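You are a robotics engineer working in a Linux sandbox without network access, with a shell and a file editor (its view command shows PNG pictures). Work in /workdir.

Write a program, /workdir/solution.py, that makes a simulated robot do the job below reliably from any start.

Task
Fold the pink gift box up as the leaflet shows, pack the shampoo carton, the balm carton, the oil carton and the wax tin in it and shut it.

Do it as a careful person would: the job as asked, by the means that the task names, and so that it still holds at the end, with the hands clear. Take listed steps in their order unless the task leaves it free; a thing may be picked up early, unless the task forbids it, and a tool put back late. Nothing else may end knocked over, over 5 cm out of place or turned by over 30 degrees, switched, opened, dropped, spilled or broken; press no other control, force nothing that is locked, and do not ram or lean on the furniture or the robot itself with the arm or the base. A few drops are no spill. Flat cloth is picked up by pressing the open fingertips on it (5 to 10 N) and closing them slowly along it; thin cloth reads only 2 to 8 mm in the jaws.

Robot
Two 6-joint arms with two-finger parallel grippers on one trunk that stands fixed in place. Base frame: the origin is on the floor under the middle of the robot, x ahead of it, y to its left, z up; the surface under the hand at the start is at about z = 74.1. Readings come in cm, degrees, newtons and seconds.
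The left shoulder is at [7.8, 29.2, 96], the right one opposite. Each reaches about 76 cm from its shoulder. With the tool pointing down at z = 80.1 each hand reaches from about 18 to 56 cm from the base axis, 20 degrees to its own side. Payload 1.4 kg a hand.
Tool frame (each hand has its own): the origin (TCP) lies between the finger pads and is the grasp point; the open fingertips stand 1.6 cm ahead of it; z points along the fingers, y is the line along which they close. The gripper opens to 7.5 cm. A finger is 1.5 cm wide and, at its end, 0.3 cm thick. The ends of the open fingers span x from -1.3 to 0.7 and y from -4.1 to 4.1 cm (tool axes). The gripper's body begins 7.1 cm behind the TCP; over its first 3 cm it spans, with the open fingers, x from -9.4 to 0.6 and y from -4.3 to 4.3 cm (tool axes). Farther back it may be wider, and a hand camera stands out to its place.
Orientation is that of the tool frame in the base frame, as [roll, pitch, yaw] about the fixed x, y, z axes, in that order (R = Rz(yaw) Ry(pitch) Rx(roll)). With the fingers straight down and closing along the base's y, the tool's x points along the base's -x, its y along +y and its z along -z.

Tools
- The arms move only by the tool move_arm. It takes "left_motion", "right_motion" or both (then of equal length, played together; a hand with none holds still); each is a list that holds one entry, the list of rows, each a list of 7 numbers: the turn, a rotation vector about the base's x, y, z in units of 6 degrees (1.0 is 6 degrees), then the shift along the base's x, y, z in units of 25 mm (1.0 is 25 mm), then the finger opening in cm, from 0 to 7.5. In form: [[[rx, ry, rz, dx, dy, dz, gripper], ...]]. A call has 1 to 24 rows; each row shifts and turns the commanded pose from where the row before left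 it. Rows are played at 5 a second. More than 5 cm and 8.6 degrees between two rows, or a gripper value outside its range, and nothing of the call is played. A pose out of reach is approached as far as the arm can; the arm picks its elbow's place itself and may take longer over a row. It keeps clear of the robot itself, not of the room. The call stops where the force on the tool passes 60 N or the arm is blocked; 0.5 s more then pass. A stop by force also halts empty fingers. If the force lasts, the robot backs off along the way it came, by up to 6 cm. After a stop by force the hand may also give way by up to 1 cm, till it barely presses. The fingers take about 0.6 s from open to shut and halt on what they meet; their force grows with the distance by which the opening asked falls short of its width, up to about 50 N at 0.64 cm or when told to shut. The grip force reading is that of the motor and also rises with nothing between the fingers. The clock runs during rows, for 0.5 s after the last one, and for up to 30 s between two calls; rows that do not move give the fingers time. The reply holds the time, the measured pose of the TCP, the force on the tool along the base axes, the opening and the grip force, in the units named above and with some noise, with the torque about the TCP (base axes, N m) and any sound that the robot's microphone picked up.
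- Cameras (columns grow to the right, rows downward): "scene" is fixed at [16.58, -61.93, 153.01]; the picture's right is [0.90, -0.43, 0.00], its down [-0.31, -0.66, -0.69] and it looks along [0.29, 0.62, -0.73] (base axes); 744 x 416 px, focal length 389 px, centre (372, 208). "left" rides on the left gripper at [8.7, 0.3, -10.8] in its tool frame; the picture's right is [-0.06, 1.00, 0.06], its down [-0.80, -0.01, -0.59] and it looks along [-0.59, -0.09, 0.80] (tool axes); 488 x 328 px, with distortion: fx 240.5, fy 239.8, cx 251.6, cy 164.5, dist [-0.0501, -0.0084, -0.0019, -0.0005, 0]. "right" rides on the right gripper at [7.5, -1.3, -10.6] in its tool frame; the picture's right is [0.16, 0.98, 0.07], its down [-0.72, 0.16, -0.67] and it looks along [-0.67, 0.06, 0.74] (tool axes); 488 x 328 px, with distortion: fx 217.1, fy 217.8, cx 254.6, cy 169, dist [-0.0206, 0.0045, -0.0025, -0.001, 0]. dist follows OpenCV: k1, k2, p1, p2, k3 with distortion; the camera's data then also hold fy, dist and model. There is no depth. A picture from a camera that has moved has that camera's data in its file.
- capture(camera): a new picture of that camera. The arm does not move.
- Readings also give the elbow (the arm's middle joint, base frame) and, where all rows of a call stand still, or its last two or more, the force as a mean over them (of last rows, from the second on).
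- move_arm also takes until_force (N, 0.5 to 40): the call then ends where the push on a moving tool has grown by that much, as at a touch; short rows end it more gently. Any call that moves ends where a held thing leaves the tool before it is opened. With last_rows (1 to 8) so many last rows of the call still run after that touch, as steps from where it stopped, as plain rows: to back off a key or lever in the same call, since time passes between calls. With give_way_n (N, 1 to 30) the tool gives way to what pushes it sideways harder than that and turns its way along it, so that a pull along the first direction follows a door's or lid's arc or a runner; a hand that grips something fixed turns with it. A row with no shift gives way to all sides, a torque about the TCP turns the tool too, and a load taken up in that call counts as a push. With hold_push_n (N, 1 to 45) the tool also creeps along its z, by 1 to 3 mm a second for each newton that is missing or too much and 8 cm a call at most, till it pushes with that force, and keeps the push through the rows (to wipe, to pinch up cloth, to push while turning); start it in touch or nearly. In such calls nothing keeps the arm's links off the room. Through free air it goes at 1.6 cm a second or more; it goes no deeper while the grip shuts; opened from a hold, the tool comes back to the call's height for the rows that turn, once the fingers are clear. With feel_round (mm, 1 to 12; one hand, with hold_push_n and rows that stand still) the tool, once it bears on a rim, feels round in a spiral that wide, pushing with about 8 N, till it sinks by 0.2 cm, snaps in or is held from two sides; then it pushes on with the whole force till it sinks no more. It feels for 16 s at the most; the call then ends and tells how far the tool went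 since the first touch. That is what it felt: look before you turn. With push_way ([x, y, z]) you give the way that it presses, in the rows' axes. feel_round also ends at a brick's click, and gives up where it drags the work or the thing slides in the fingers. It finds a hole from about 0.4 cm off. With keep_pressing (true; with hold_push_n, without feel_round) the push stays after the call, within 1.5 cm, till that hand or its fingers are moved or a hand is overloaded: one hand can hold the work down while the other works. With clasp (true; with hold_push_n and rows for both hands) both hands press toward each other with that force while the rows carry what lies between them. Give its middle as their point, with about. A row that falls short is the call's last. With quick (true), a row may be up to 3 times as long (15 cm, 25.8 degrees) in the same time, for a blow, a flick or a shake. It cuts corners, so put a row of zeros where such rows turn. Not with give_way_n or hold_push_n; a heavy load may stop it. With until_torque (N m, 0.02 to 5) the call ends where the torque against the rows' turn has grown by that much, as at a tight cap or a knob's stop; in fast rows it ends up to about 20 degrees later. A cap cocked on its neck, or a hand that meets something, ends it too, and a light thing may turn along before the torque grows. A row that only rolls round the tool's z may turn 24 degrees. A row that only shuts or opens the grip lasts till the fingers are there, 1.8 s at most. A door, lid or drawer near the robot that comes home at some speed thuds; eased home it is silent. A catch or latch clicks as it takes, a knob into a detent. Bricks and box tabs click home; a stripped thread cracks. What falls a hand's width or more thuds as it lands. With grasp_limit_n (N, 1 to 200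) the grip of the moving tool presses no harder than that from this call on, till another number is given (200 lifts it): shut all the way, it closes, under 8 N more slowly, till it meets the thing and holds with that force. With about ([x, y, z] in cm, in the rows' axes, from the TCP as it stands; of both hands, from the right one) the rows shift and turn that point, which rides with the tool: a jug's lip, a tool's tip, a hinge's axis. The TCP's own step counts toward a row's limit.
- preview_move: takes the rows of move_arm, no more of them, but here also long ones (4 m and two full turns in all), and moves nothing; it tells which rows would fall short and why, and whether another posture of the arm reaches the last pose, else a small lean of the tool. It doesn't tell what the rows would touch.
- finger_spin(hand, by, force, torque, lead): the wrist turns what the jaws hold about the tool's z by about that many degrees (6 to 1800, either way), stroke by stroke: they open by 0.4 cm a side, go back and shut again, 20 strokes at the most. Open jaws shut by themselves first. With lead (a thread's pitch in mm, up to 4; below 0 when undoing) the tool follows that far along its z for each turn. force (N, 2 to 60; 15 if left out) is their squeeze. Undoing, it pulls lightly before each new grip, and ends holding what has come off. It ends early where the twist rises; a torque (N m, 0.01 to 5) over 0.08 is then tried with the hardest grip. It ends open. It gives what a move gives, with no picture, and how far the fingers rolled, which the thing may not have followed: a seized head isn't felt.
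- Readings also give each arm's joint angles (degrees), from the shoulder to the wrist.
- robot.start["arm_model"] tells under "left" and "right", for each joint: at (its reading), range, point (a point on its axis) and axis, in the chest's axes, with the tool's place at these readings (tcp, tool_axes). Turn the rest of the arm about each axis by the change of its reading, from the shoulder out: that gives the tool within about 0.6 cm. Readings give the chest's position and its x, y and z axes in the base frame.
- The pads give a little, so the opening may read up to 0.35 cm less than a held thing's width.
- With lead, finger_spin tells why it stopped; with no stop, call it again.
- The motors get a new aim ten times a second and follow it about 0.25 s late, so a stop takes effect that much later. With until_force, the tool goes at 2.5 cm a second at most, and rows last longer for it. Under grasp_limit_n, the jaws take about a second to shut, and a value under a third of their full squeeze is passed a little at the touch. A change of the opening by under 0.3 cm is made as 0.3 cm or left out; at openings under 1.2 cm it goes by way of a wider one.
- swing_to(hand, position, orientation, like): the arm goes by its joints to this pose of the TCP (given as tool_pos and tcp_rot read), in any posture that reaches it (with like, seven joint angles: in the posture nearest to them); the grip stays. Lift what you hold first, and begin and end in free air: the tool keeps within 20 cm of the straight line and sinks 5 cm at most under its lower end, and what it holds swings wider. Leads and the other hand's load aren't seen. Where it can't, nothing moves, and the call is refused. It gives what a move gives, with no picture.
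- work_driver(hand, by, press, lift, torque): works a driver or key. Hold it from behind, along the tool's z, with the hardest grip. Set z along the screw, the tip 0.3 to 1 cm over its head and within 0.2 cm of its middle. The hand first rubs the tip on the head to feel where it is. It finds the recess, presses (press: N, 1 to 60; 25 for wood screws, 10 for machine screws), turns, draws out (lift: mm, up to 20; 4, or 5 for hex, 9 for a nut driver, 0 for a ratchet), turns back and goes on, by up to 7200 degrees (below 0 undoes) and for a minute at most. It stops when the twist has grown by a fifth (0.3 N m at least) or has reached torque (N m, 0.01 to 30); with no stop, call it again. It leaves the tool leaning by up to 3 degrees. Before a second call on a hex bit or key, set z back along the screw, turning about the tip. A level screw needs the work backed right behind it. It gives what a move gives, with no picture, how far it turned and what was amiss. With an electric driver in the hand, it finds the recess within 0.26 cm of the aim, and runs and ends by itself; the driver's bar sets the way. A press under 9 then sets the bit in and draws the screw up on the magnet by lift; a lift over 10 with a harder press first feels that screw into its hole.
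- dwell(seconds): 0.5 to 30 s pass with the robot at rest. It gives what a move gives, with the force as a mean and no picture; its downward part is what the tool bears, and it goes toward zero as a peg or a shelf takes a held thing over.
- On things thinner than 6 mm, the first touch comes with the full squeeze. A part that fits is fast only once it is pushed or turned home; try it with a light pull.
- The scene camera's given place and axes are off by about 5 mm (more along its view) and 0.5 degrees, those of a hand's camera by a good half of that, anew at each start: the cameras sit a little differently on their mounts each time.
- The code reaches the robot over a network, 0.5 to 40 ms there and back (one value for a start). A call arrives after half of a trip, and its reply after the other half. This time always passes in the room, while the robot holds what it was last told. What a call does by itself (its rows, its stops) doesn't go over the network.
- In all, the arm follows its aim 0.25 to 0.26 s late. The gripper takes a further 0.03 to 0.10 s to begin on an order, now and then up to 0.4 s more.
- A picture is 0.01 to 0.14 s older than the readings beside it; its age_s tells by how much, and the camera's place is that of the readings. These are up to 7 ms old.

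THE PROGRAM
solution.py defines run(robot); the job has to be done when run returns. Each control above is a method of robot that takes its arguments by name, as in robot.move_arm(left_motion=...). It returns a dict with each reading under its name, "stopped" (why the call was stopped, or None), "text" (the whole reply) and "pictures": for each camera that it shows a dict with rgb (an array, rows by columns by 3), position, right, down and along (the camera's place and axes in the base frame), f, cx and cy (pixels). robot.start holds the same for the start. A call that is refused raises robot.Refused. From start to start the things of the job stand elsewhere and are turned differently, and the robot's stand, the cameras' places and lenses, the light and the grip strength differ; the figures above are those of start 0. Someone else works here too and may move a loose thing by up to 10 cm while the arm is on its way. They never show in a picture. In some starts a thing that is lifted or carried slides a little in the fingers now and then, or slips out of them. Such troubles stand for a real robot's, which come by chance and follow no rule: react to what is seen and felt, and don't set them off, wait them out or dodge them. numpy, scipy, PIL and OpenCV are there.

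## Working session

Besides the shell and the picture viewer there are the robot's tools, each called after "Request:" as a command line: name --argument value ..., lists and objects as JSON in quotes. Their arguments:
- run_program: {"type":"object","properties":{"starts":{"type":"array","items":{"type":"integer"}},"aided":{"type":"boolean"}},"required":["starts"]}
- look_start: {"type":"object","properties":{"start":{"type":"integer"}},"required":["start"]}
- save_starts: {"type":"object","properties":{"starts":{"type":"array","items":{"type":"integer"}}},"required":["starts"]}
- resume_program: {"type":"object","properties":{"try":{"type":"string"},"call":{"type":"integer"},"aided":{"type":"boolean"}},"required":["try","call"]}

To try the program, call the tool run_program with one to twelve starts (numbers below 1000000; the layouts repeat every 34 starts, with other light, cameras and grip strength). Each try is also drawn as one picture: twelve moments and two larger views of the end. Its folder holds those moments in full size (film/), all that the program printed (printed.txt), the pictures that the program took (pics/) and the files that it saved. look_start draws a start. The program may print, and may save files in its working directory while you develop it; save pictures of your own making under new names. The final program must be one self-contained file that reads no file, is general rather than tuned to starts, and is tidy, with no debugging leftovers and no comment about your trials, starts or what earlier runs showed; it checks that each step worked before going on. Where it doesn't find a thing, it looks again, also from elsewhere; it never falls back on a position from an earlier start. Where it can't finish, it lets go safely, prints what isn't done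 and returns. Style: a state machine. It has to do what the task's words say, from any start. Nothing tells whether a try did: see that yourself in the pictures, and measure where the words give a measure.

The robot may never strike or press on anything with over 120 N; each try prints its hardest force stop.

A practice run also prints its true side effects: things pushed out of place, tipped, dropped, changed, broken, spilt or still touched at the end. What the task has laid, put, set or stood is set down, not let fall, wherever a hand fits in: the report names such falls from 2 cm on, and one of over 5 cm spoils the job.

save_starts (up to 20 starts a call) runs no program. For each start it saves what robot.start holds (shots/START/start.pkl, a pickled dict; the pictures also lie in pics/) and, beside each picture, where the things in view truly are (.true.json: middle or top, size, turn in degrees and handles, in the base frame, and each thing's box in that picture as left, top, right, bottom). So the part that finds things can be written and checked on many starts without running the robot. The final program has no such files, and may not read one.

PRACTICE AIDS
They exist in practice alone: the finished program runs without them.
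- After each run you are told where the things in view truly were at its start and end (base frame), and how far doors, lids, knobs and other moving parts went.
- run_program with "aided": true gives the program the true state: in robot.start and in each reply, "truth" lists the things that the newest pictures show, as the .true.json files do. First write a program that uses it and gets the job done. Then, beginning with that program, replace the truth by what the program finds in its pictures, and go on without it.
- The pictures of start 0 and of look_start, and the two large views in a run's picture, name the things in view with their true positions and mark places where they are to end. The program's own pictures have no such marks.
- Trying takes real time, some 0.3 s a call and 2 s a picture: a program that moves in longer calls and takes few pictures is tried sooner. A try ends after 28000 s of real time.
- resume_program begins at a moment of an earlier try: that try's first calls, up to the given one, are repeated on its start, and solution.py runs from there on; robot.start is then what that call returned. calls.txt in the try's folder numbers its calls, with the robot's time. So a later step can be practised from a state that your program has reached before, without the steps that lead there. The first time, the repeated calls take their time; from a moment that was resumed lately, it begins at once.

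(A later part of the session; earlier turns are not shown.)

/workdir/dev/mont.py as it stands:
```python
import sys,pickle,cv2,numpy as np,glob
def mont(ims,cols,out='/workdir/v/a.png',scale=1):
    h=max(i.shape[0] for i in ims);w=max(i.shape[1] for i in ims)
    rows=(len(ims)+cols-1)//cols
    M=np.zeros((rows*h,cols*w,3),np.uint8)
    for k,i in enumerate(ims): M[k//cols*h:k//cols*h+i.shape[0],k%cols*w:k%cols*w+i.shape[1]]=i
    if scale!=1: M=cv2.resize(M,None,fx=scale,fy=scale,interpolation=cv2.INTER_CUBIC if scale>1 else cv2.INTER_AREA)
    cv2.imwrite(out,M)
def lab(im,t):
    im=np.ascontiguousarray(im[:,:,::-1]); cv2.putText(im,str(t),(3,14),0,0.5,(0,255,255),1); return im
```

View /workdir/v/a.png

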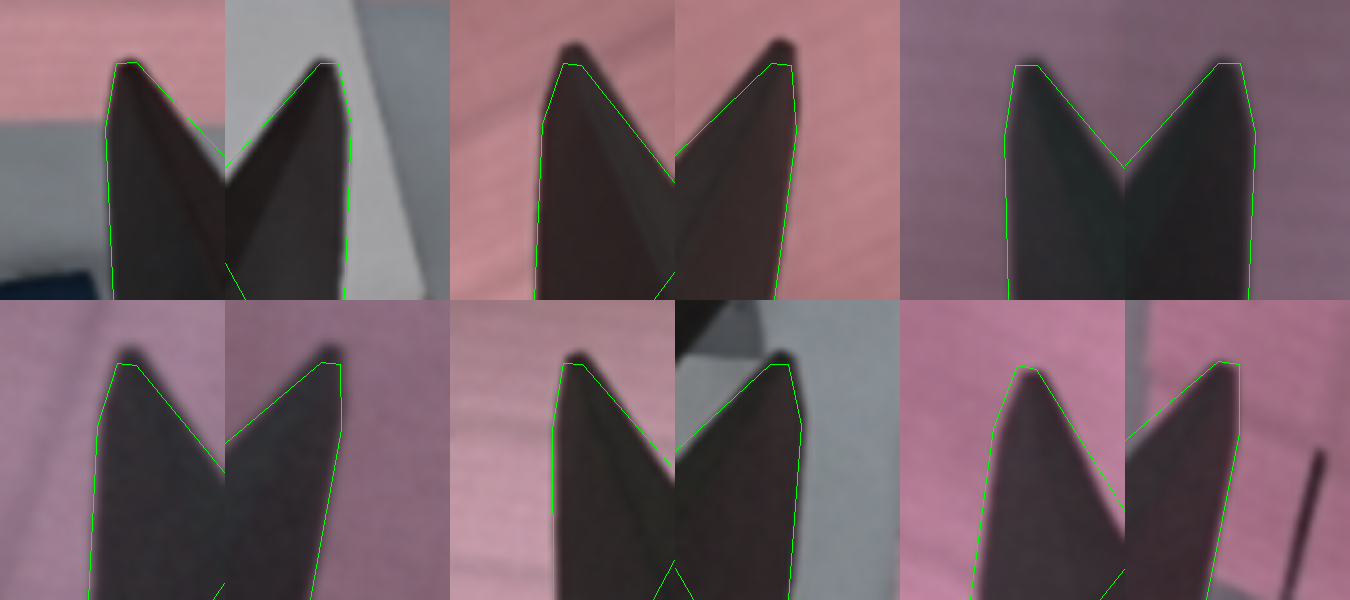

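```bash
cd /workdir; ls; ls src dev runs; cat src/a_geom.py src/b_blank.py
```

```text
__pycache__
b.sh
dev
o.sh
pics
runs
shots
solution.py
src
start0
v
dev:
cam.py
e1.py
e10.py
e11.py
e2.py
e3.py
e4.py
e5.py
e6.py
e7.py
e8.py
e9.py
exp_lib.py
kin.py
model.py
mont.py
t2.py
tools.py
track0.py

runs:
003_start15
004_start15
005_start15
006_start15
007_start15
008_start15
009_start15
010_start15
011_start15
012_start15
013_start15
014_start15
015_start15
016_start15
017_start14
018_start14
019_start14
020_start14
021_start14
022_start14
022_start17
022_start5

src:
a_geom.py
b_blank.py
c_view.py
d_world.py
"""Fold the pink gift box as its leaflet shows, pack the four goods in it and shut it.

Lengths are in cm, angles in degrees, forces in newtons.
"""
import itertools
from collections import namedtuple

import cv2
import numpy as np
from scipy.spatial.transform import Rotation

# ---------------------------------------------------------------- geometry

EX, EY, EZ = np.eye(3)
RAD = np.pi / 180
DOWN = np.diag([-1.0, 1.0, -1.0])


def sin(deg):
    return np.sin(np.radians(deg))


def cos(deg):
    return np.cos(np.radians(deg))


def heading(v):
    return np.degrees(np.arctan2(v[1], v[0]))


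def wrap(deg, period=360):
    return (deg + period / 2) % period - period / 2


def norm(v):
    return np.linalg.norm(v, axis=-1)


def unit(v):
    return np.asarray(v, float) / norm(v)


def rot(axis, deg):
    """Turn about a unit axis; an array of angles gives an array of matrices."""
    x, y, z = axis
    K = np.array([[0, -z, y], [z, 0, -x], [-y, x, 0]], float)
    deg = np.asarray(deg, float)[..., None, None]
    return np.eye(3) + sin(deg) * K + (1 - cos(deg)) * (K @ K)


def rotvec(R):
    return np.degrees(Rotation.from_matrix(R).as_rotvec())


def pose(R=np.eye(3), p=(0, 0, 0)):
    T = np.zeros(R.shape[:-2] + (4, 4))
    T[..., :3, :3], T[..., :3, 3], T[..., 3, 3] = R, p, 1
    return T


def nudge(six):
    return pose(cv2.Rodrigues(np.radians(six[3:]))[0], six[:3])


def inv(T):
    return pose(T[:3, :3].T, -T[:3, :3].T @ T[:3, 3])


def apply(T, points):
    return np.asarray(points, float) @ T[:3, :3].T + T[:3, 3]


def block_distance(points, T, low, high):
    p = apply(inv(T), points)
    out = np.maximum(low - p, p - high)
    return norm(np.maximum(out, 0)) + np.minimum(out.max(-1), 0)


# ---------------------------------------------------------------- the arms

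HANDS = ("left", "right")
SIDE = {"left": 1, "right": -1}
OTHER = {"left": "right", "right": "left"}
JOINT_LOW = np.array([-148.0, -88.0, 28.0, -88.0, 2.0, -118.0])
JOINT_HIGH = np.array([173.0, 118.0, 175.0, 88.0, 178.0, 118.0])
STIFFNESS = np.array([80.0, 80.0, 80.0, 10.0, 10.0, 10.0]) * RAD   # N m for each degree
STICTION = np.array([0.12, 0.38, 0.28, 0.22, 0.2, 0.22])           # how far a joint trails its command
GEAR_GIVE = 0.12                                                   # unread give, as a share of the read one
WIDE = 7.5


def frames(hand, q):
    """Poses of the six joints and the tool; q may hold many postures."""
    s, q = SIDE[hand], np.asarray(q, float)
    links = ((-s * EZ, 0, (6, 30 * s, 96)), (EY, 0, (2, 0, 0)), (EY, 90, (0, 0, 26.4)),
             (EY, 90, (24.5, 0, 6)), (s * EX, 90, (0, 0, -7.4)), (s * EZ, 0, (0, 0, 0)))
    chain = [np.eye(4)]
    for j, (axis, zero, offset) in enumerate(links):
        chain.append(chain[-1] @ pose(rot(axis, q[..., j] - zero), offset))
    return np.stack(chain[1:] + [chain[-1] @ pose(DOWN, (-4.4, 0, -16.63))], -3)


def fk(hand, q):
    return frames(hand, q)[..., 6, :, :]


def joint_axes(hand, q):
    """Each joint's axis and a point on it."""
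    s, F = SIDE[hand], frames(hand, q)[:6]
    return np.einsum("nij,nj->ni", F[:, :3, :3], [-s * EZ, EY, EY, EY, s * EX, s * EZ]), F[:, :3, 3]


def ik(hand, T):
    s = SIDE[hand]
    wrist = apply(T, (-4.4, 0, -16.63)) - (6, 30 * s, 96)
    M = rot(EZ, -heading(wrist)) @ T[:3, :3] @ DOWN
    pitch = heading((M[2, 2], M[0, 2]))
    roll = np.degrees(np.arcsin(np.clip(-M[1, 2], -1, 1)))
    out, up = norm(wrist[:2]) - 2 + 7.4 * sin(pitch), wrist[2] + 7.4 * cos(pitch)
    a, b = 26.4, np.hypot(24.5, 6)
    stretch = (out * out + up * up - a * a - b * b) / (2 * a * b)
    bend = np.degrees(np.arccos(np.clip(stretch, -1, 1))) - 60 * max(stretch - 1, 0)
    shoulder = heading((up, out)) - heading((a + b * cos(bend), b * sin(bend)))
    elbow = bend + heading((24.5, 6))
    return np.array([-s * heading(wrist), shoulder, elbow, 180 + pitch - shoulder - elbow,
                     90 + s * roll, s * heading((M[1, 1], M[1, 0]))])


def joint_margin(q):
    return np.minimum(q - JOINT_LOW, JOINT_HIGH - q).min(-1)


def arm_balls():
    """Balls that cover an arm: frame, place in it, radius, which finger carries it, and whether it is a finger's blade."""
    balls = []
    for k in (1, -1):
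        balls += [(6, x, k * y, z, r, k, 1) for x, y, z, r in (
            (-0.1, 0.1, 1.1, 0.5), (-0.5, 0.3, 0, 0.9), (-0.5, 0.5, -1.5, 1.0), (-2.2, 0.4, -1.6, 0.9),
            (-0.9, 1.1, -3.3, 1.4), (-3.4, 1.0, -3.6, 1.4))]
        balls += [(6, x, k * 2, -6.6, 1.7, k, 0) for x in (-1.1, -4.4, -7.8)]
        balls += [(6, x, k * 2.4, -8, 2.1, 0, 0) for x in (-1.6, -7.2)]
    balls += [(6, x, 0, z, r, 0, 0) for x, z, r in (
        (-1, -6.8, 1.4), (-7.8, -6.8, 1.4), (-4.4, -11.5, 3.2), (-4.4, -16.6, 3.5),
        (2.5, -13, 1.0), (6, -13, 1.0), (9.3, -12.2, 2.0))]
    balls += [(3, -4, 0, -7.4, 3.3, 0, 0), (3, -3, 0, -3.5, 3, 0, 0), (3, 0, 0, 0, 4, 0, 0)]
    balls += [(2, x, 0, 6, 3.5, 0, 0) for x in (4, 9, 14, 19)] + [(2, 0, 0, 0, 4.5, 0, 0)]
    return np.array(balls, float)


BALLS = arm_balls()
RADII, BLADE = BALLS[:, 4], BALLS[:, 6] > 0


def ball_places(hand, q, grip):
    local = np.column_stack([BALLS[:, 1], BALLS[:, 2] + BALLS[:, 5] * grip / 2, BALLS[:, 3], np.ones(len(BALLS))])
    return np.einsum("...nij,nj->...ni", frames(hand, q)[..., BALLS[:, 0].astype(int), :3, :], local)


def pad(across=0.0):
    """A fingertip's corner on the camera's side, so far from the middle along the closing line."""
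    return np.array([0.4, across, 1.6])


def tool_at(R, place, point=pad()):
    """The tool pose that brings this point of the tool to that place."""
    return pose(R, np.asarray(place, float) - R @ point)


def blade_corners(finger, grip):
    """Corners of the last 3 cm of a finger (1 or -1)."""
    return np.array([(x, finger * (grip / 2 + y), z) for x, y, z in (
        (0.45, 0, 1.6), (0.45, 0.26, 1.6), (-0.6, 0, 1.6), (-0.6, 0.26, 1.6),
        (0.45, 0, -1.4), (0.45, 1.15, -1.4), (-3.2, 0, -1.4), (-3.2, 0.5, -1.4))])


# ---------------------------------------------------------------- the blank
# Its own frame has the origin on the table under the floor's middle, and y toward the lid.

BOARD = 0.29
MID = BOARD / 2
HALF_X, HALF_Y, WALL = 9.16, 8.16, 4.72
Panel = namedtuple("Panel", "parent crease axis outline")


def blank_panels():
    def whole(half):
        return half + [(-x, y) for x, y in half[::-1]]

    panels = {
        "floor": (None, (0, 0), EX, whole([(HALF_X, -HALF_Y), (HALF_X, HALF_Y)])),
        "front": ("floor", (0, -HALF_Y), -EX, whole([(HALF_X, -12.88), (HALF_X, -HALF_Y)])),
        "rim": ("front", (0, -12.88), -EX, whole([(8.68, -13.54), (8.68, -12.88)])),
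        "inner": ("rim", (0, -13.54), -EX, whole([(3.4, -17.95), (3.4, -18.18), (6.75, -18.18), (6.75, -17.95),
                                                  (8.68, -17.95), (8.68, -13.54)])),
        "back": ("floor", (0, HALF_Y), EX, whole([(HALF_X, HALF_Y), (HALF_X, 12.87)])),
        "lid": ("back", (0, 12.87), EX, whole([(8.7, 12.87), (8.7, 28.16)])),
        "flap": ("lid", (0, 28.16), EX, whole([(8.2, 28.16), (7.0, 32.0)])),
    }
    for s, tag in ((1, "+"), (-1, "-")):
        for name, parent, crease, axis, outline in (
            ("side", "floor", (HALF_X, 0), -s * EY, [(HALF_X, -7.82), (13.9, -7.82), (13.9, 7.82), (HALF_X, 7.82)]),
            ("front ear", "side" + tag, (11.5, -7.82), -EX,
             [(9.36, -13.66), (12.55, -13.66), (13.72, -11.7), (13.72, -7.82), (9.36, -7.82)]),
            ("back ear", "side" + tag, (11.5, 7.82), EX,
             [(9.36, 7.82), (13.72, 7.82), (13.72, 11.3), (12.55, 13.1), (9.36, 13.1)]),
            ("wing", "lid", (8.7, 21.8), -s * EY,
             [(8.7, 13.5), (9.7, 13.85), (10.9, 15.0), (11.8, 16.3), (12.5, 17.7), (12.5, 26.0), (8.7, 27.45)]),
        ):
            panels[name + tag] = (parent, (s * crease[0], crease[1]), axis, [(s * x, y) for x, y in outline][::s])
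    return {name: Panel(parent, np.array([*crease, MID]), axis, np.array(outline, float))
            for name, (parent, crease, axis, outline) in panels.items()}


PANELS = blank_panels()
NAMES = list(PANELS)
SLOTS = [np.array([(x, -7.78), (x, -7.26), (x + 3.65, -7.26), (x + 3.65, -7.78)]) for x in (-6.9, 3.25)]


def lineage(name):
    return [name] + lineage(PANELS[name].parent) if name else []


CARRIES = np.array([[a in lineage(b) for b in NAMES] for a in NAMES])


def cell(xy):
    return np.clip(np.rint((xy + (16, 20)) * 20), 0, (639, 1079)).astype(np.int32)


def blank_map():
    """Raster of the flat blank: each cell holds its panel's number, or -1."""
    raster = np.full((1080, 640), -1, np.int32)
    for i, name in enumerate(NAMES):
        cv2.fillPoly(raster, [cell(PANELS[name].outline)], i)
    return cv2.fillPoly(raster, [cell(slot) for slot in SLOTS], -1)


BLANK_MAP = blank_map()


def panel_at(xy):
    ij = cell(xy)
    return BLANK_MAP[ij[..., 1], ij[..., 0]]


def edge_samples(step=0.6):
    """Points along all panel edges: panel number, place, outward direction, and whether the edge is a cut one."""
    rows = []
    for i, name in enumerate(NAMES):
        for loop in [PANELS[name].outline] + (SLOTS if name == "floor" else []):
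            for a, b in zip(loop, np.roll(loop, -1, 0)):
                n, out = int(round(norm(b - a) / step)), unit(b - a)[::-1] * (1, -1)
                for k in range(n):
                    p = a + (b - a) * (k + 0.5) / n
                    rows.append((i, *p, MID, *out, 0, panel_at(p + 0.09 * out) < 0))
    rows = np.array(rows)
    return rows[:, 0].astype(int), rows[:, 1:4], rows[:, 4:7], rows[:, 7] > 0


EDGE_PANEL, EDGE_PLACE, EDGE_OUT, EDGE_CUT = edge_samples()


def folded(box, angles):
    """Pose of each panel, from flat coordinates to the base frame."""
    poses = {}
    for name, (parent, crease, axis, _) in PANELS.items():
        R = rot(axis, angles.get(name, 0.0))
        poses[name] = poses[parent] @ pose(R, crease - R @ crease) if parent else box
    return poses


def crease_frame(name):
    """In flat coordinates: the origin is under the crease, x points out along the flat panel, z up."""
    _, crease, axis, _ = PANELS[name]
    return pose(np.column_stack([np.cross(EZ, axis), -axis, EZ]), crease * (1, 1, 0))


def panel_blocks(poses):
    return [(T, np.append(PANELS[name].outline.min(0), 0), np.append(PANELS[name].outline.max(0), BOARD))
            for name, T in poses.items()]


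def first_hit(poses, eye, targets):
    """For rays from the eye through the targets: how far along the first panel is met (1 at the target)."""
    T = np.array([poses[name] for name in NAMES])
    start = np.einsum("pji,pj->pi", T[:, :3, :3], eye - T[:, :3, 3])[:, None]
    way = (targets - eye) @ T[:, :3, :3]
    face = MID + MID * np.sign(start[..., 2] - MID)
    t = (face - start[..., 2]) / np.where(abs(way[..., 2]) < 1e-6, 1e-6, way[..., 2])
    hit = (t > 0) & (panel_at(start[..., :2] + t[..., None] * way[..., :2]) >= 0)
    return np.where(hit, t, np.inf).min(0)
```

```bash
cd /workdir; cat src/c_view.py src/d_world.py; cat dev/t2.py; cat b.sh o.sh
```

```text
# ---------------------------------------------------------------- pictures

def sample(image, px):
    px = np.asarray(px, np.float32)
    return cv2.remap(image, px[..., 0], px[..., 1], cv2.INTER_LINEAR, borderMode=cv2.BORDER_REPLICATE)


class View:
    """One picture with its lens. T is the camera's pose as given; World.eye corrects it."""

    def __init__(self, camera, picture):
        self.camera = camera
        self.rgb = cv2.GaussianBlur(np.asarray(picture["rgb"], np.float32), (0, 0), 0.7)
        self.size = np.array(self.rgb.shape[1::-1])
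        u, _, vt = np.linalg.svd(np.column_stack([picture["right"], picture["down"], picture["along"]]))
        self.T = pose(u @ vt, picture["position"])
        self.f = np.array([picture["f"], picture.get("fy") or picture["f"]], float)
        self.centre = np.array([picture["cx"], picture["cy"]], float) - 0.5
        self.dist = np.zeros(5) if picture.get("dist") is None else np.asarray(picture["dist"], float)
        red, green, blue = cv2.split(self.rgb)
        self.pink = red - green - np.maximum(0, green - blue)
        self.bright = self.rgb.max(2)
        self.free = np.ones(self.pink.shape, np.uint8)
        self.read = self.bend = None

    def lens(self, P):
        """Pixels of points given in the camera's axes."""
        z = np.maximum(P[..., 2], 0.5)
        x, y = P[..., 0] / z, P[..., 1] / z
        k1, k2, p1, p2, k3 = self.dist
        r = np.minimum(x * x + y * y, 2.6)
        gain = 1 + r * (k1 + r * (k2 + r * k3))
        a, b = np.clip(x, -1.6, 1.6), np.clip(y, -1.6, 1.6)
        u = x * gain + 2 * p1 * a * b + p2 * (r + 2 * a * a)
        v = y * gain + p1 * (r + 2 * b * b) + 2 * p2 * a * b
        return np.stack([u, v], -1) * self.f + self.centre

    def project(self, eye, points):
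        return self.lens(apply(inv(eye), points))

    def shows(self, px):
        """Whether these pixels lie in the picture with no arm in front."""
        ij = np.clip(np.rint(px), 0, self.size - 1).astype(int)
        return ((px > 3) & (px < self.size - 4)).all(-1) & (self.free[ij[..., 1], ij[..., 0]] > 0)

    def hide_balls(self, eye, places, radii):
        ring = rot(EZ, np.arange(0, 360, 45))[:, :, 0]
        for p, r in zip(apply(inv(eye), places), radii):
            if p[2] > r:
                across = unit(np.cross(EY, p))
                self.hide(self.lens(p + r * ring[:, :2] @ [across, np.cross(unit(p), across)]))

    def hide(self, px):
        cv2.fillConvexPoly(self.free, cv2.convexHull(np.clip(px, -3000, 3000).astype(np.int32)), 0)


Edges = namedtuple("Edges", "panel place px normal length")


def visible_edges(view, eye, poses):
    """The edge samples at which this view should show pink giving way to something else."""
    T = np.array([poses[name] for name in NAMES])[EDGE_PANEL]
    R, origin = T[:, :3, :3], eye[:3, 3]
    middle = np.einsum("nij,nj->ni", R, EDGE_PLACE) + T[:, :3, 3]
    out = np.einsum("nij,nj->ni", R, EDGE_OUT)
    facing = ((origin - middle) * R[:, :, 2]).sum(1) / norm(origin - middle)
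    face = R[:, :, 2] * np.sign(facing)[:, None]
    place = middle + MID * face
    px = view.project(eye, place)
    along = view.project(eye, place + 0.6 * np.cross(face, out)) - px
    length = norm(along) + 1e-6
    normal = along[:, ::-1] * (-1, 1) / length[:, None]
    depth = apply(inv(eye), place)[:, 2]
    k = np.flatnonzero((depth > 3) & (abs(facing) > 0.12) & view.shows(px))
    k = k[(1 - first_hit(poses, origin, place[k])) * depth[k] < 0.3]
    beyond = place[k] + (2.5 * depth[k] / view.f[0])[:, None] * normal[k] @ eye[:3, :2].T
    cut_width = ((view.project(eye, place[k] - BOARD * face[k]) - px[k]) * normal[k]).sum(1)
    k = k[np.isinf(first_hit(poses, origin, beyond)) | (EDGE_CUT[k] & (cut_width > 1.4))]
    return Edges(EDGE_PANEL[k], place[k], px[k], normal[k], length[k])


def find_edges(view, edges, reach):
    """How far along each normal the nearest drop in pink lies (pixels), and whether there is one."""
    far = int(2 * np.max(reach)) + 4
    steps = np.arange(-far, far + 1)
    lines = edges.px[:, None] + steps[None, :, None] * edges.normal[:, None]
    pink = sample(view.pink, lines)
    level = max(np.percentile(pink.max(1), 65), 15)
    pink = np.minimum(pink, 1.3 * level) / level
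    drop = pink[:, :-2] - pink[:, 2:]
    score = drop * view.shows(lines[:, 1:-1]) * np.exp(-0.5 * (steps[1:-1] / (np.reshape(reach, (-1, 1)) + 1)) ** 2)
    score[:, 1:-1] *= (drop[:, 1:-1] >= drop[:, 2:]) & (drop[:, 1:-1] >= drop[:, :-2]) & (drop[:, 1:-1] > 0.17)
    i, j = np.arange(len(drop)), score[:, 2:-2].argmax(1) + 2
    a, b, c = drop[i, j - 1], drop[i, j], drop[i, j + 1]
    return steps[j + 1] + np.clip(0.5 * (c - a) / np.maximum(2 * b - a - c, 1e-3), -0.5, 0.5), score[i, j] > 0


# ---------------------------------------------------------------- what is known

class World:
    """A Kalman filter over the box's pose, its crease angles, and the errors of the arms and cameras."""

    BOX = np.arange(4)                                  # x, y, table height, yaw
    CREASE = {name: 3 + i for i, name in enumerate(NAMES) if i}
    OFFSET = {"left": np.arange(18, 24), "right": np.arange(24, 30)}
    PLAY = {"left": np.arange(30, 36), "right": np.arange(36, 42)}
    MOUNT = {"left": np.arange(42, 48), "right": np.arange(48, 54), "scene": np.arange(54, 60)}
    PLAY_SD = np.array([0.2, 0.2, 0.22, 0.3, 0.3, 0.25])

    def __init__(self, mounts):
        self.mounts = mounts
        self.x = np.zeros(60)
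        self.x[2] = 74.0
        sd = np.full(60, 0.1)
        sd[self.BOX] = 2, 2, 0.9, 4
        sd[self.MOUNT["scene"]] = 0.5, 0.5, 0.9, 0.5, 0.5, 0.5
        for hand in HANDS:
            sd[self.OFFSET[hand]] = 1.0, 1.3, 1.8, 2.8, 2.2, 2.5
            sd[self.PLAY[hand]] = self.PLAY_SD
            sd[self.MOUNT[hand]] = 0.25, 0.25, 0.4, 0.3, 0.3, 0.3
        self.P = np.diag(sd ** 2)
        self.goods = {}

    def box(self, x=None):
        x = self.x if x is None else x
        return pose(rot(EZ, x[3]), x[:3])

    def angle(self, name):
        return self.x[self.CREASE[name]]

    def poses(self, x=None, changes=()):
        x = self.x if x is None else x
        return folded(self.box(x), {**{name: x[i] for name, i in self.CREASE.items()}, **dict(changes)})

    def joint_error(self, hand, q, x=None):
        """By how much the unloaded joints truly differ from their readings."""
        x = self.x if x is None else x
        error = x[self.OFFSET[hand]] + x[self.PLAY[hand]]
        error[3] -= 0.9 * sin(q[1] + q[2] + q[3] - 180)
        return error

    def eye(self, view, x=None):
        x = self.x if x is None else x
        T = view.T
        if view.camera in HANDS:
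            q = view.read + view.bend + self.joint_error(view.camera, view.read, x)
            T = fk(view.camera, q) @ self.mounts[view.camera]
        return T @ nudge(x[self.MOUNT[view.camera]])

    def expect(self, name, angle, sd):
        i = self.CREASE[name]
        self.x[i], self.P[i, :], self.P[:, i] = angle, 0, 0
        self.P[i, i] = sd ** 2

    def loosen_box(self, shift, turn):
        self.P[[0, 1, 3], [0, 1, 3]] += shift ** 2, shift ** 2, turn ** 2

    def arm_moved(self, hand, degrees):
        i, keep = self.PLAY[hand], 0.95 * np.exp(-degrees / 40)
        self.x[i] *= keep
        self.P[i, :] *= keep
        self.P[:, i] *= keep
        self.P[i, i] += (1 - keep ** 2) * self.PLAY_SD ** 2

    def measure(self, J, miss, sd):
        gain = self.P @ J.T @ np.linalg.inv(J @ self.P @ J.T + np.eye(len(J)) * sd ** 2)
        self.x = self.x + gain @ miss
        self.P = self.P - gain @ J @ self.P

    def sight_fingers(self, view, grip):
        """Corrects a hand camera's mount by where its picture shows the two fingertips."""
        i, J, miss = self.MOUNT[view.camera], [], []
        for finger in (1, -1):
            def corners(six):
                return view.project(self.mounts[view.camera] @ nudge(six), blade_corners(finger, grip))
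            px = corners(self.x[i])
            origin = np.rint(px[0]).astype(int) - (14, 8)
            shape = np.full((28 * 8, 29 * 8), 255, np.uint8)
            cv2.fillConvexPoly(shape, cv2.convexHull(np.rint((px - origin) * 8 + 3.5).astype(np.int32)), 0)
            shape = cv2.GaussianBlur(cv2.resize(shape, (29, 28), interpolation=cv2.INTER_AREA), (0, 0), 1)
            window = view.bright[origin[1] - 16:origin[1] + 44, origin[0] - 16:origin[0] + 45]
            match = cv2.matchTemplate(np.minimum(window, np.percentile(window, 60)), shape.astype(np.float32),
                                      cv2.TM_CCOEFF_NORMED)
            _, best, _, at = cv2.minMaxLoc(cv2.resize(match, None, fx=5, fy=5, interpolation=cv2.INTER_CUBIC))
            if best < 0.9:
                return False
            rows = np.zeros((2, len(self.x)))
            rows[:, i] = np.transpose([(corners(self.x[i] + 0.01 * u)[0] - px[0]) / 0.01 for u in np.eye(6)])
            J.append(rows)
            miss.append((np.array(at) - 2) / 5 - 16)
        self.measure(np.vstack(J), np.concatenate(miss), 0.6)
        return True

    def edge_jacobian(self, view, x, eye, poses, edges):
        """How each edge sample moves along its normal with each unknown."""
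        local = apply(inv(eye), edges.place)
        grad_local = np.stack([((view.lens(local + 0.01 * u) - edges.px) * edges.normal).sum(1) / 0.01
                               for u in np.eye(3)], 1)
        grad = grad_local @ eye[:3, :3].T

        def turned(axes, points):
            return RAD * (np.cross(edges.place, grad) @ axes.T - grad @ np.cross(axes, points).T)

        J = np.zeros((len(grad), len(x)))
        J[:, :3] = grad
        axes = np.array([EZ] + [poses[name][:3, :3] @ PANELS[name].axis for name in NAMES[1:]])
        points = np.array([apply(poses[name], PANELS[name].crease) for name in NAMES])
        J[:, 3:18] = turned(axes, points) * CARRIES[:, edges.panel].T
        J[:, self.MOUNT[view.camera]] = -np.hstack([grad_local, RAD * np.cross(local, grad_local)])
        if view.camera in HANDS:
            arm = -turned(*joint_axes(view.camera, view.read + self.joint_error(view.camera, view.read, x)))
            J[:, self.OFFSET[view.camera]] = J[:, self.PLAY[view.camera]] = arm
        return J

    def fit(self, views, start):
        """The estimate and its covariance that best match the edges in these views, beginning at start."""
        x, prior = start.copy(), np.linalg.inv(self.P)
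        H = prior
        for share in (1, 0.65, 0.4, 0.25, 0.14, 0.07, 0, 0):
            poses, parts = self.poses(x), []
            for view in views:
                eye = self.eye(view, x)
                edges = visible_edges(view, eye, poses)
                if len(edges.px) < 8:
                    continue
                J = self.edge_jacobian(view, x, eye, poses, edges)
                reach = np.maximum(1.5, share * np.minimum(1.5 * np.sqrt(((J @ self.P) * J).sum(1)), 24))
                miss, found = find_edges(view, edges, reach)
                parts.append((J, miss, reach, found * np.minimum(edges.length / 12, 0.7)))
            if not parts:
                break
            J, miss, reach, weight = map(np.concatenate, zip(*parts))
            step = np.zeros(len(x))
            for narrow in (1, 0.7, 0.5):
                w = weight / (1 + ((miss - J @ step) / (narrow * reach + 0.5)) ** 2) ** 2
                w /= np.maximum(1, 0.3 * reach) ** 2
                H = prior + J.T @ (J * w[:, None])
                step = np.linalg.solve(H, J.T @ (w * miss) - prior @ (x - start))
            x += step
        P = np.linalg.inv(H)
        return x, (P + P.T) / 2

    def support(self, views, x, slack=1.5):
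        """For each panel: the length of its edges (pixels) that the views bear out, and the length they should."""
        poses, hit, due = self.poses(x), np.zeros(len(NAMES)), np.zeros(len(NAMES))
        for view in views:
            edges = visible_edges(view, self.eye(view, x), poses)
            if len(edges.px):
                miss, found = find_edges(view, edges, slack)
                hit += np.bincount(edges.panel, edges.length * found * np.exp(-0.5 * (miss / slack) ** 2), len(NAMES))
                due += np.bincount(edges.panel, edges.length, len(NAMES))
        return hit, due
import sys,json,pickle,glob,time,os
sys.path.insert(0,'/workdir/dev')
from mont import mont,lab
for _f in sorted(glob.glob('/workdir/src/[a-z]_*.py')): exec(compile(open(_f).read(),_f,'exec'))
np.set_printoptions(precision=2,suppress=True,linewidth=200)
def shot(i):
    s=pickle.load(open(f'/workdir/shots/{i}/start.pkl','rb'));T={}
    for c in ['scene','left','right']:
        for t in json.load(open(f'/workdir/shots/{i}/pics/000_{c}.true.json'))['things']: T[t['name'].replace('pink gift box ','')]=t
    return s,T
def rpose(r,h): return pose(Rotation.from_euler("xyz", r[h + "_tcp_rot"], degrees=True).as_matrix(), r[h + "_tool_pos"])
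def draw(W,v,x=None,scale=1):
    im=v.rgb.astype(np.uint8).copy(); im[v.free==0]//=2
    im=cv2.resize(im,None,fx=scale,fy=scale,interpolation=cv2.INTER_CUBIC)
    e=visible_edges(v,W.eye(v,x),W.poses(x))
    if len(e.px):
        m,f=find_edges(v,e,1.5)
        for p,ok in zip(e.px,f&(abs(m)<1.5)): cv2.circle(im,tuple(np.rint((p+.5)*scale-.5).astype(int).tolist()),1,(0,255,0) if ok else (0,0,255),-1)
    return im
#!/bin/bash
cd /workdir/dev; cat kin.py cam.py model.py track0.py exp_lib.py $1.py > ../solution.py; python3 -m py_compile ../solution.py
#!/bin/bash
sed 's/  */ /g; s/\[ /[/g' $(ls -d /workdir/runs/${1}* | tail -1)/out.txt
```

```bash
cd /workdir; cat dev/exp_lib.py; ls dev; cat dev/tools.py
```

```text
import pickle, time
OUT = []
def P(*a):
    OUT.append(" ".join(str(x) for x in a)); open("out.txt", "w").write("\n".join(OUT) + "\n")

def read_pose(r, h):
    return pose(Rotation.from_euler("xyz", r[h + "_tcp_rot"], degrees=True).as_matrix(), r[h + "_tool_pos"])

def frame(z, x):
    z = unit(z); x = np.asarray(x, float); x = unit(x - z * (x @ z))
    return np.column_stack([x, np.cross(z, x), z])

def lerp(A, B, t):
    return pose(from_rotvec(rotvec(B[:3, :3] @ A[:3, :3].T) * t) @ A[:3, :3], A[:3, 3] + t * (B[:3, 3] - A[:3, 3]))

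def truth(r): return {t["name"].replace("pink gift box ", ""): t for t in (r.get("truth") or [])}
SHORT = {"left side":"side-","right side":"side+","left front ear":"fear-","right front ear":"fear+","left back ear":"bear-","right back ear":"bear+","front wall":"front","wall top":"rim","inner wall":"inner","back wall":"back","lid":"lid","left lid wing":"wing-","right lid wing":"wing+","lid flap":"flap"}
def tangles(r):
    T = truth(r); return {s: T[n]["now"] for n, s in SHORT.items() if n in T}
def tstr(r):
    T = truth(r); b = T.get("pink gift box")
    return (f"box {b['centre']} y{b['yaw']:.0f} t{b['tilt']} " if b else "") + " ".join(f"{s}={a:.0f}" for s, a in tangles(r).items() if abs(a) > 0.5)
D = frame(-EZ, -EX)
def tip(R, p, at=(0, 0, 1.6)): return pose(R, np.asarray(p, float) - R @ np.asarray(at, float))

class Bot:
    """Targets are true tool poses in the box frame."""
    def __init__(s, robot):
        np.set_printoptions(suppress=True, linewidth=200, precision=2)
        s.r = robot; s.last = robot.start
        s.cmd = {h: read_pose(s.last, h) for h in HANDS}
        s.grip = {h: min(7.5, max(0, s.last[h + "_grip_width"])) for h in HANDS}
        s.corr = {h: np.eye(4) for h in HANDS}
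        s.log = []; s.ang = {}; s.B = None; s.quiet = False
        s.cap("scene"); s.rebase()
    def rebase(s):
        t = s.box
        s.B = pose(rot(EZ, t["yaw"]), t["centre"][:2] + [t["foot_top_z"][0]])
    def note(s, r):
        s.ang.update(tangles(r)); s.box = truth(r).get("pink gift box") or s.box
    def meas(s, h): return read_pose(s.last, h)
    def at(s, h): return inv(s.B) @ s.meas(h) @ s.corr[h]
    def aim(s, h): return inv(s.B) @ s.cmd[h] @ s.corr[h]
    def err(s, h): return s.at(h)[:3, 3] - s.aim(h)[:3, 3]
    def look(s, h):
        v = View(s.cap(h)["pictures"][h]); M = s.meas(h)
        f = fit_outline(v, s.at(h) @ inv(M) @ v.T, s.at(h)[:3, 3], 0.8, 3, s.ang)
        if f is None: P("look failed"); return
        s.corr[h] = inv(M) @ s.B @ f["T"] @ inv(v.T) @ M
        s.log[-1].update(T=f["T"], ang=dict(s.ang))
        P("look", h, f["x"], f["n"], f["of"], f["sd"][:3])
    def go(s, v=4.0, w=8.0, hold=0, grip=None, **kw):
        tg = {h: kw.pop(h) for h in HANDS if h in kw}
        tg = {h: [s.B @ t @ inv(s.corr[h]) for t in (T if isinstance(T, list) else [T])] for h, T in tg.items()}
        rows = {h: [] for h in tg}
        for k in range(max(len(T) for T in tg.values())):
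            n = 1
            for h in tg:
                T = tg[h][min(k, len(tg[h]) - 1)]
                n = max(n, int(np.ceil(max(np.linalg.norm(T[:3, 3] - s.cmd[h][:3, 3]) / v, np.linalg.norm(rotvec(T[:3, :3] @ s.cmd[h][:3, :3].T)) / w))))
            for h in tg:
                T = tg[h][min(k, len(tg[h]) - 1)]
                q, m = ik(h, T)
                if m < 0: P("UNREACHABLE", h, q)
                g = grip.get(h) if isinstance(grip, dict) else grip
                g = s.grip[h] if g is None else g[k] if isinstance(g, list) else g
                d = list(rotvec(T[:3, :3] @ s.cmd[h][:3, :3].T) / 6 / n) + list((T[:3, 3] - s.cmd[h][:3, 3]) / 2.5 / n)
                rows[h] += [[float(x) for x in d] + [float(np.clip(s.grip[h] + (g - s.grip[h]) * (i + 1) / n, 0, 7.5))] for i in range(n)]
                s.cmd[h] = T; s.grip[h] = g
        for h in tg: rows[h] += [[0.0] * 6 + [float(s.grip[h])]] * hold
        for i in range(0, len(rows[h]), 24):
            s.last = s.r.move_arm(**{h + "_motion": [rows[h][i:i + 24]] for h in tg}, **kw)
            s.note(s.last)
            for l in s.last["text"].split("\n"):
                if not l.startswith(("clock", "left_", "right_", "chest")) and "joints allow" not in l: P("  >>", l)
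            if s.last["stopped"] or "out of reach" in s.last["text"]:
                s.cap("scene"); s.save(); raise SystemExit
        for h in tg:
            if not s.quiet: P(f"t={s.last['clock']:.1f} {h[0]} tip {apply(s.at(h),(0,0,1.6))} err {s.err(h)} F {np.array(s.last[h+'_ft_force']).round(0)} g {s.last[h+'_grip_width']}", tstr(s.last))
        s.log.append(dict(cam=None, cmd=dict(s.cmd), last=s.last))
        return s.last
    def cap(s, c, tag=""):
        r = s.r.capture(camera=c); s.note(r)
        s.log.append(dict(tag=tag, cam=c, reply=dict(r), last={k: v for k, v in s.last.items() if k != "pictures"}))
        return r
    def save(s):
        pickle.dump(s.log, open("log.pkl", "wb"))
    def load(s, h, T, F, at=(0, 0, 1.6)):
        q = ik(h, s.B @ T @ inv(s.corr[h]))[0]
        tau = jacobian(h, q, at)[:3].T @ (s.B[:3, :3] @ np.asarray(F, float)) * 0.573
        return inv(s.B) @ fk(h, q + np.degrees(tau / STIFF)) @ s.corr[h]
STIFF = np.array([70.0, 70, 70, 10, 10, 10])

def run(robot):
    try: main(robot)
    except SystemExit: P("aborted")

import itertools
def marg(b, h, T):
    q, m = ik(h, b.B @ T @ inv(b.corr[h])); return min(m, q[2] - 32)
def other(h): return "left" if h == "right" else "right"
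def park(b, h):
    s = 1 if h == "left" else -1
    T = b.aim(h).copy(); T[2, 3] = max(T[2, 3], 10)
    b.go(**{h: [T, inv(b.B) @ pose(D, (32, 34 * s, 92))]})

def ratchet(b, s, N=20, F=14, tilts=(22, 24, 24, 24, 24)):
    def ori(phi): return rot(EY, -s * phi) @ rot(EX, lean) @ rot(EZ, c) @ D
    r = []
    for h, c, l, y in itertools.product(HANDS, (90, -90), (0, 12, 25), (-5, 0, 5)):
        lean = l * np.sign(c)
        r.append((min(25, *[marg(b, h, tip(ori(phi), (s * x, y, z))) for phi, x, z in ((-6, 11.5, 0), (25, 9.5, 1.5), (0, 10, 6))]) - 0.1 * l - 0.2 * abs(y), h, c, lean, y))
    m, h, c, lean, y = max(r); P("side", s, max(r))
    park(b, other(h))
    k = np.sign(ori(0)[0, 1] * s)
    def pt(w): return (0.4, k * w / 2, 1.6)
    def go(T, **kw): return b.go(**{h: T}, **kw)
    def st(tag):
        g = b.last[h + "_grip_width"]
        P("  ", tag, "phi %.1f" % np.degrees(np.arcsin(k * b.at(h)[2, 1])), apply(b.at(h), pt(-g)), np.array(b.last[h + "_ft_force"]).round(0), g, b.last[h + "_gripper_force"], tstr(b.last))
    go(tip(ori(-7), (s * 15, y, 8), pt(7.5)), grip=7.5)
    go(tip(ori(-7), (s * 15, y, 4), pt(7.5)), hold=1)
    b.look(h)
    go(tip(ori(-7), (s * 15, y, 0.7), pt(7.5)), v=1)
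    go(tip(ori(-7), (s * 15, y, -0.6), pt(7.5)), v=0.5)
    z0 = apply(b.at(h), pt(7.5))[2]
    go(tip(ori(-7), (s * 12.8, y, z0 - 0.4), pt(7.5)), v=0.5); st("push")
    x0 = apply(b.at(h), pt(7.5))[0] - s * 7.5
    def T(phi, w): return b.load(h, tip(ori(phi), (x0, y, z0 + 0.3), pt(-w)), (0, 0, -N), pt(-w))
    w = 7.5
    for phi in tilts:
        go(T(-3.5, w), w=5, v=1); st("level")
        go(T(-3.5, w - 0.3), grip=w - 2, hold=2, grasp_limit_n=7); st("pinch")
        w = b.last[h + "_grip_width"]
        go(T(3, w), w=5)
        go(T(phi, w - 0.5), grip=w - 2.5, w=5, grasp_limit_n=F); st("tilt")
        w = b.last[h + "_grip_width"]
        if b.ang["side" + "-+"[s > 0]] > 60: break
        w = min(7.5, w + 1.6)
        go(T(phi, w), grip=w, hold=1)
    for phi in (15, 20, 25):
        go(T(phi, 3), grip=1.0, v=0.4, hold=3); st("over")
        go(T(phi, 5), grip=5, v=0.4, hold=2); st("open")
    b.cap(h)
    go(tip(ori(10), (x0, y, 0.5), pt(-5)), v=1)
    go(tip(ori(10), (x0, y, 8), pt(-5)), v=2); st("off")
    b.cap("scene"); b.rebase()
cam.py
e1.py
e10.py
e11.py
e2.py
e3.py
e4.py
e5.py
e6.py
e7.py
e8.py
e9.py
exp_lib.py
kin.py
model.py
mont.py
t2.py
tools.py
track0.py
import sys,json,pickle,glob
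sys.path.insert(0,'/workdir/dev')
from mont import mont,lab
for _f in ['kin','cam','model','track0','exp_lib']: exec(open(f'/workdir/dev/{_f}.py').read())
np.set_printoptions(precision=2,suppress=True,linewidth=200)
def shot(i):
    s=pickle.load(open(f'/workdir/shots/{i}/start.pkl','rb'));T={}
    for c in ['scene','left','right']:
        for t in json.load(open(f'/workdir/shots/{i}/pics/000_{c}.true.json'))['things']: T[t['name'].replace('pink gift box ','')]=t
    return s,T
def boxpose(T):
    b=T['pink gift box'];return pose(rot(EZ,b['yaw']),b['centre'][:2]+[b['centre'][2]-.15])
```

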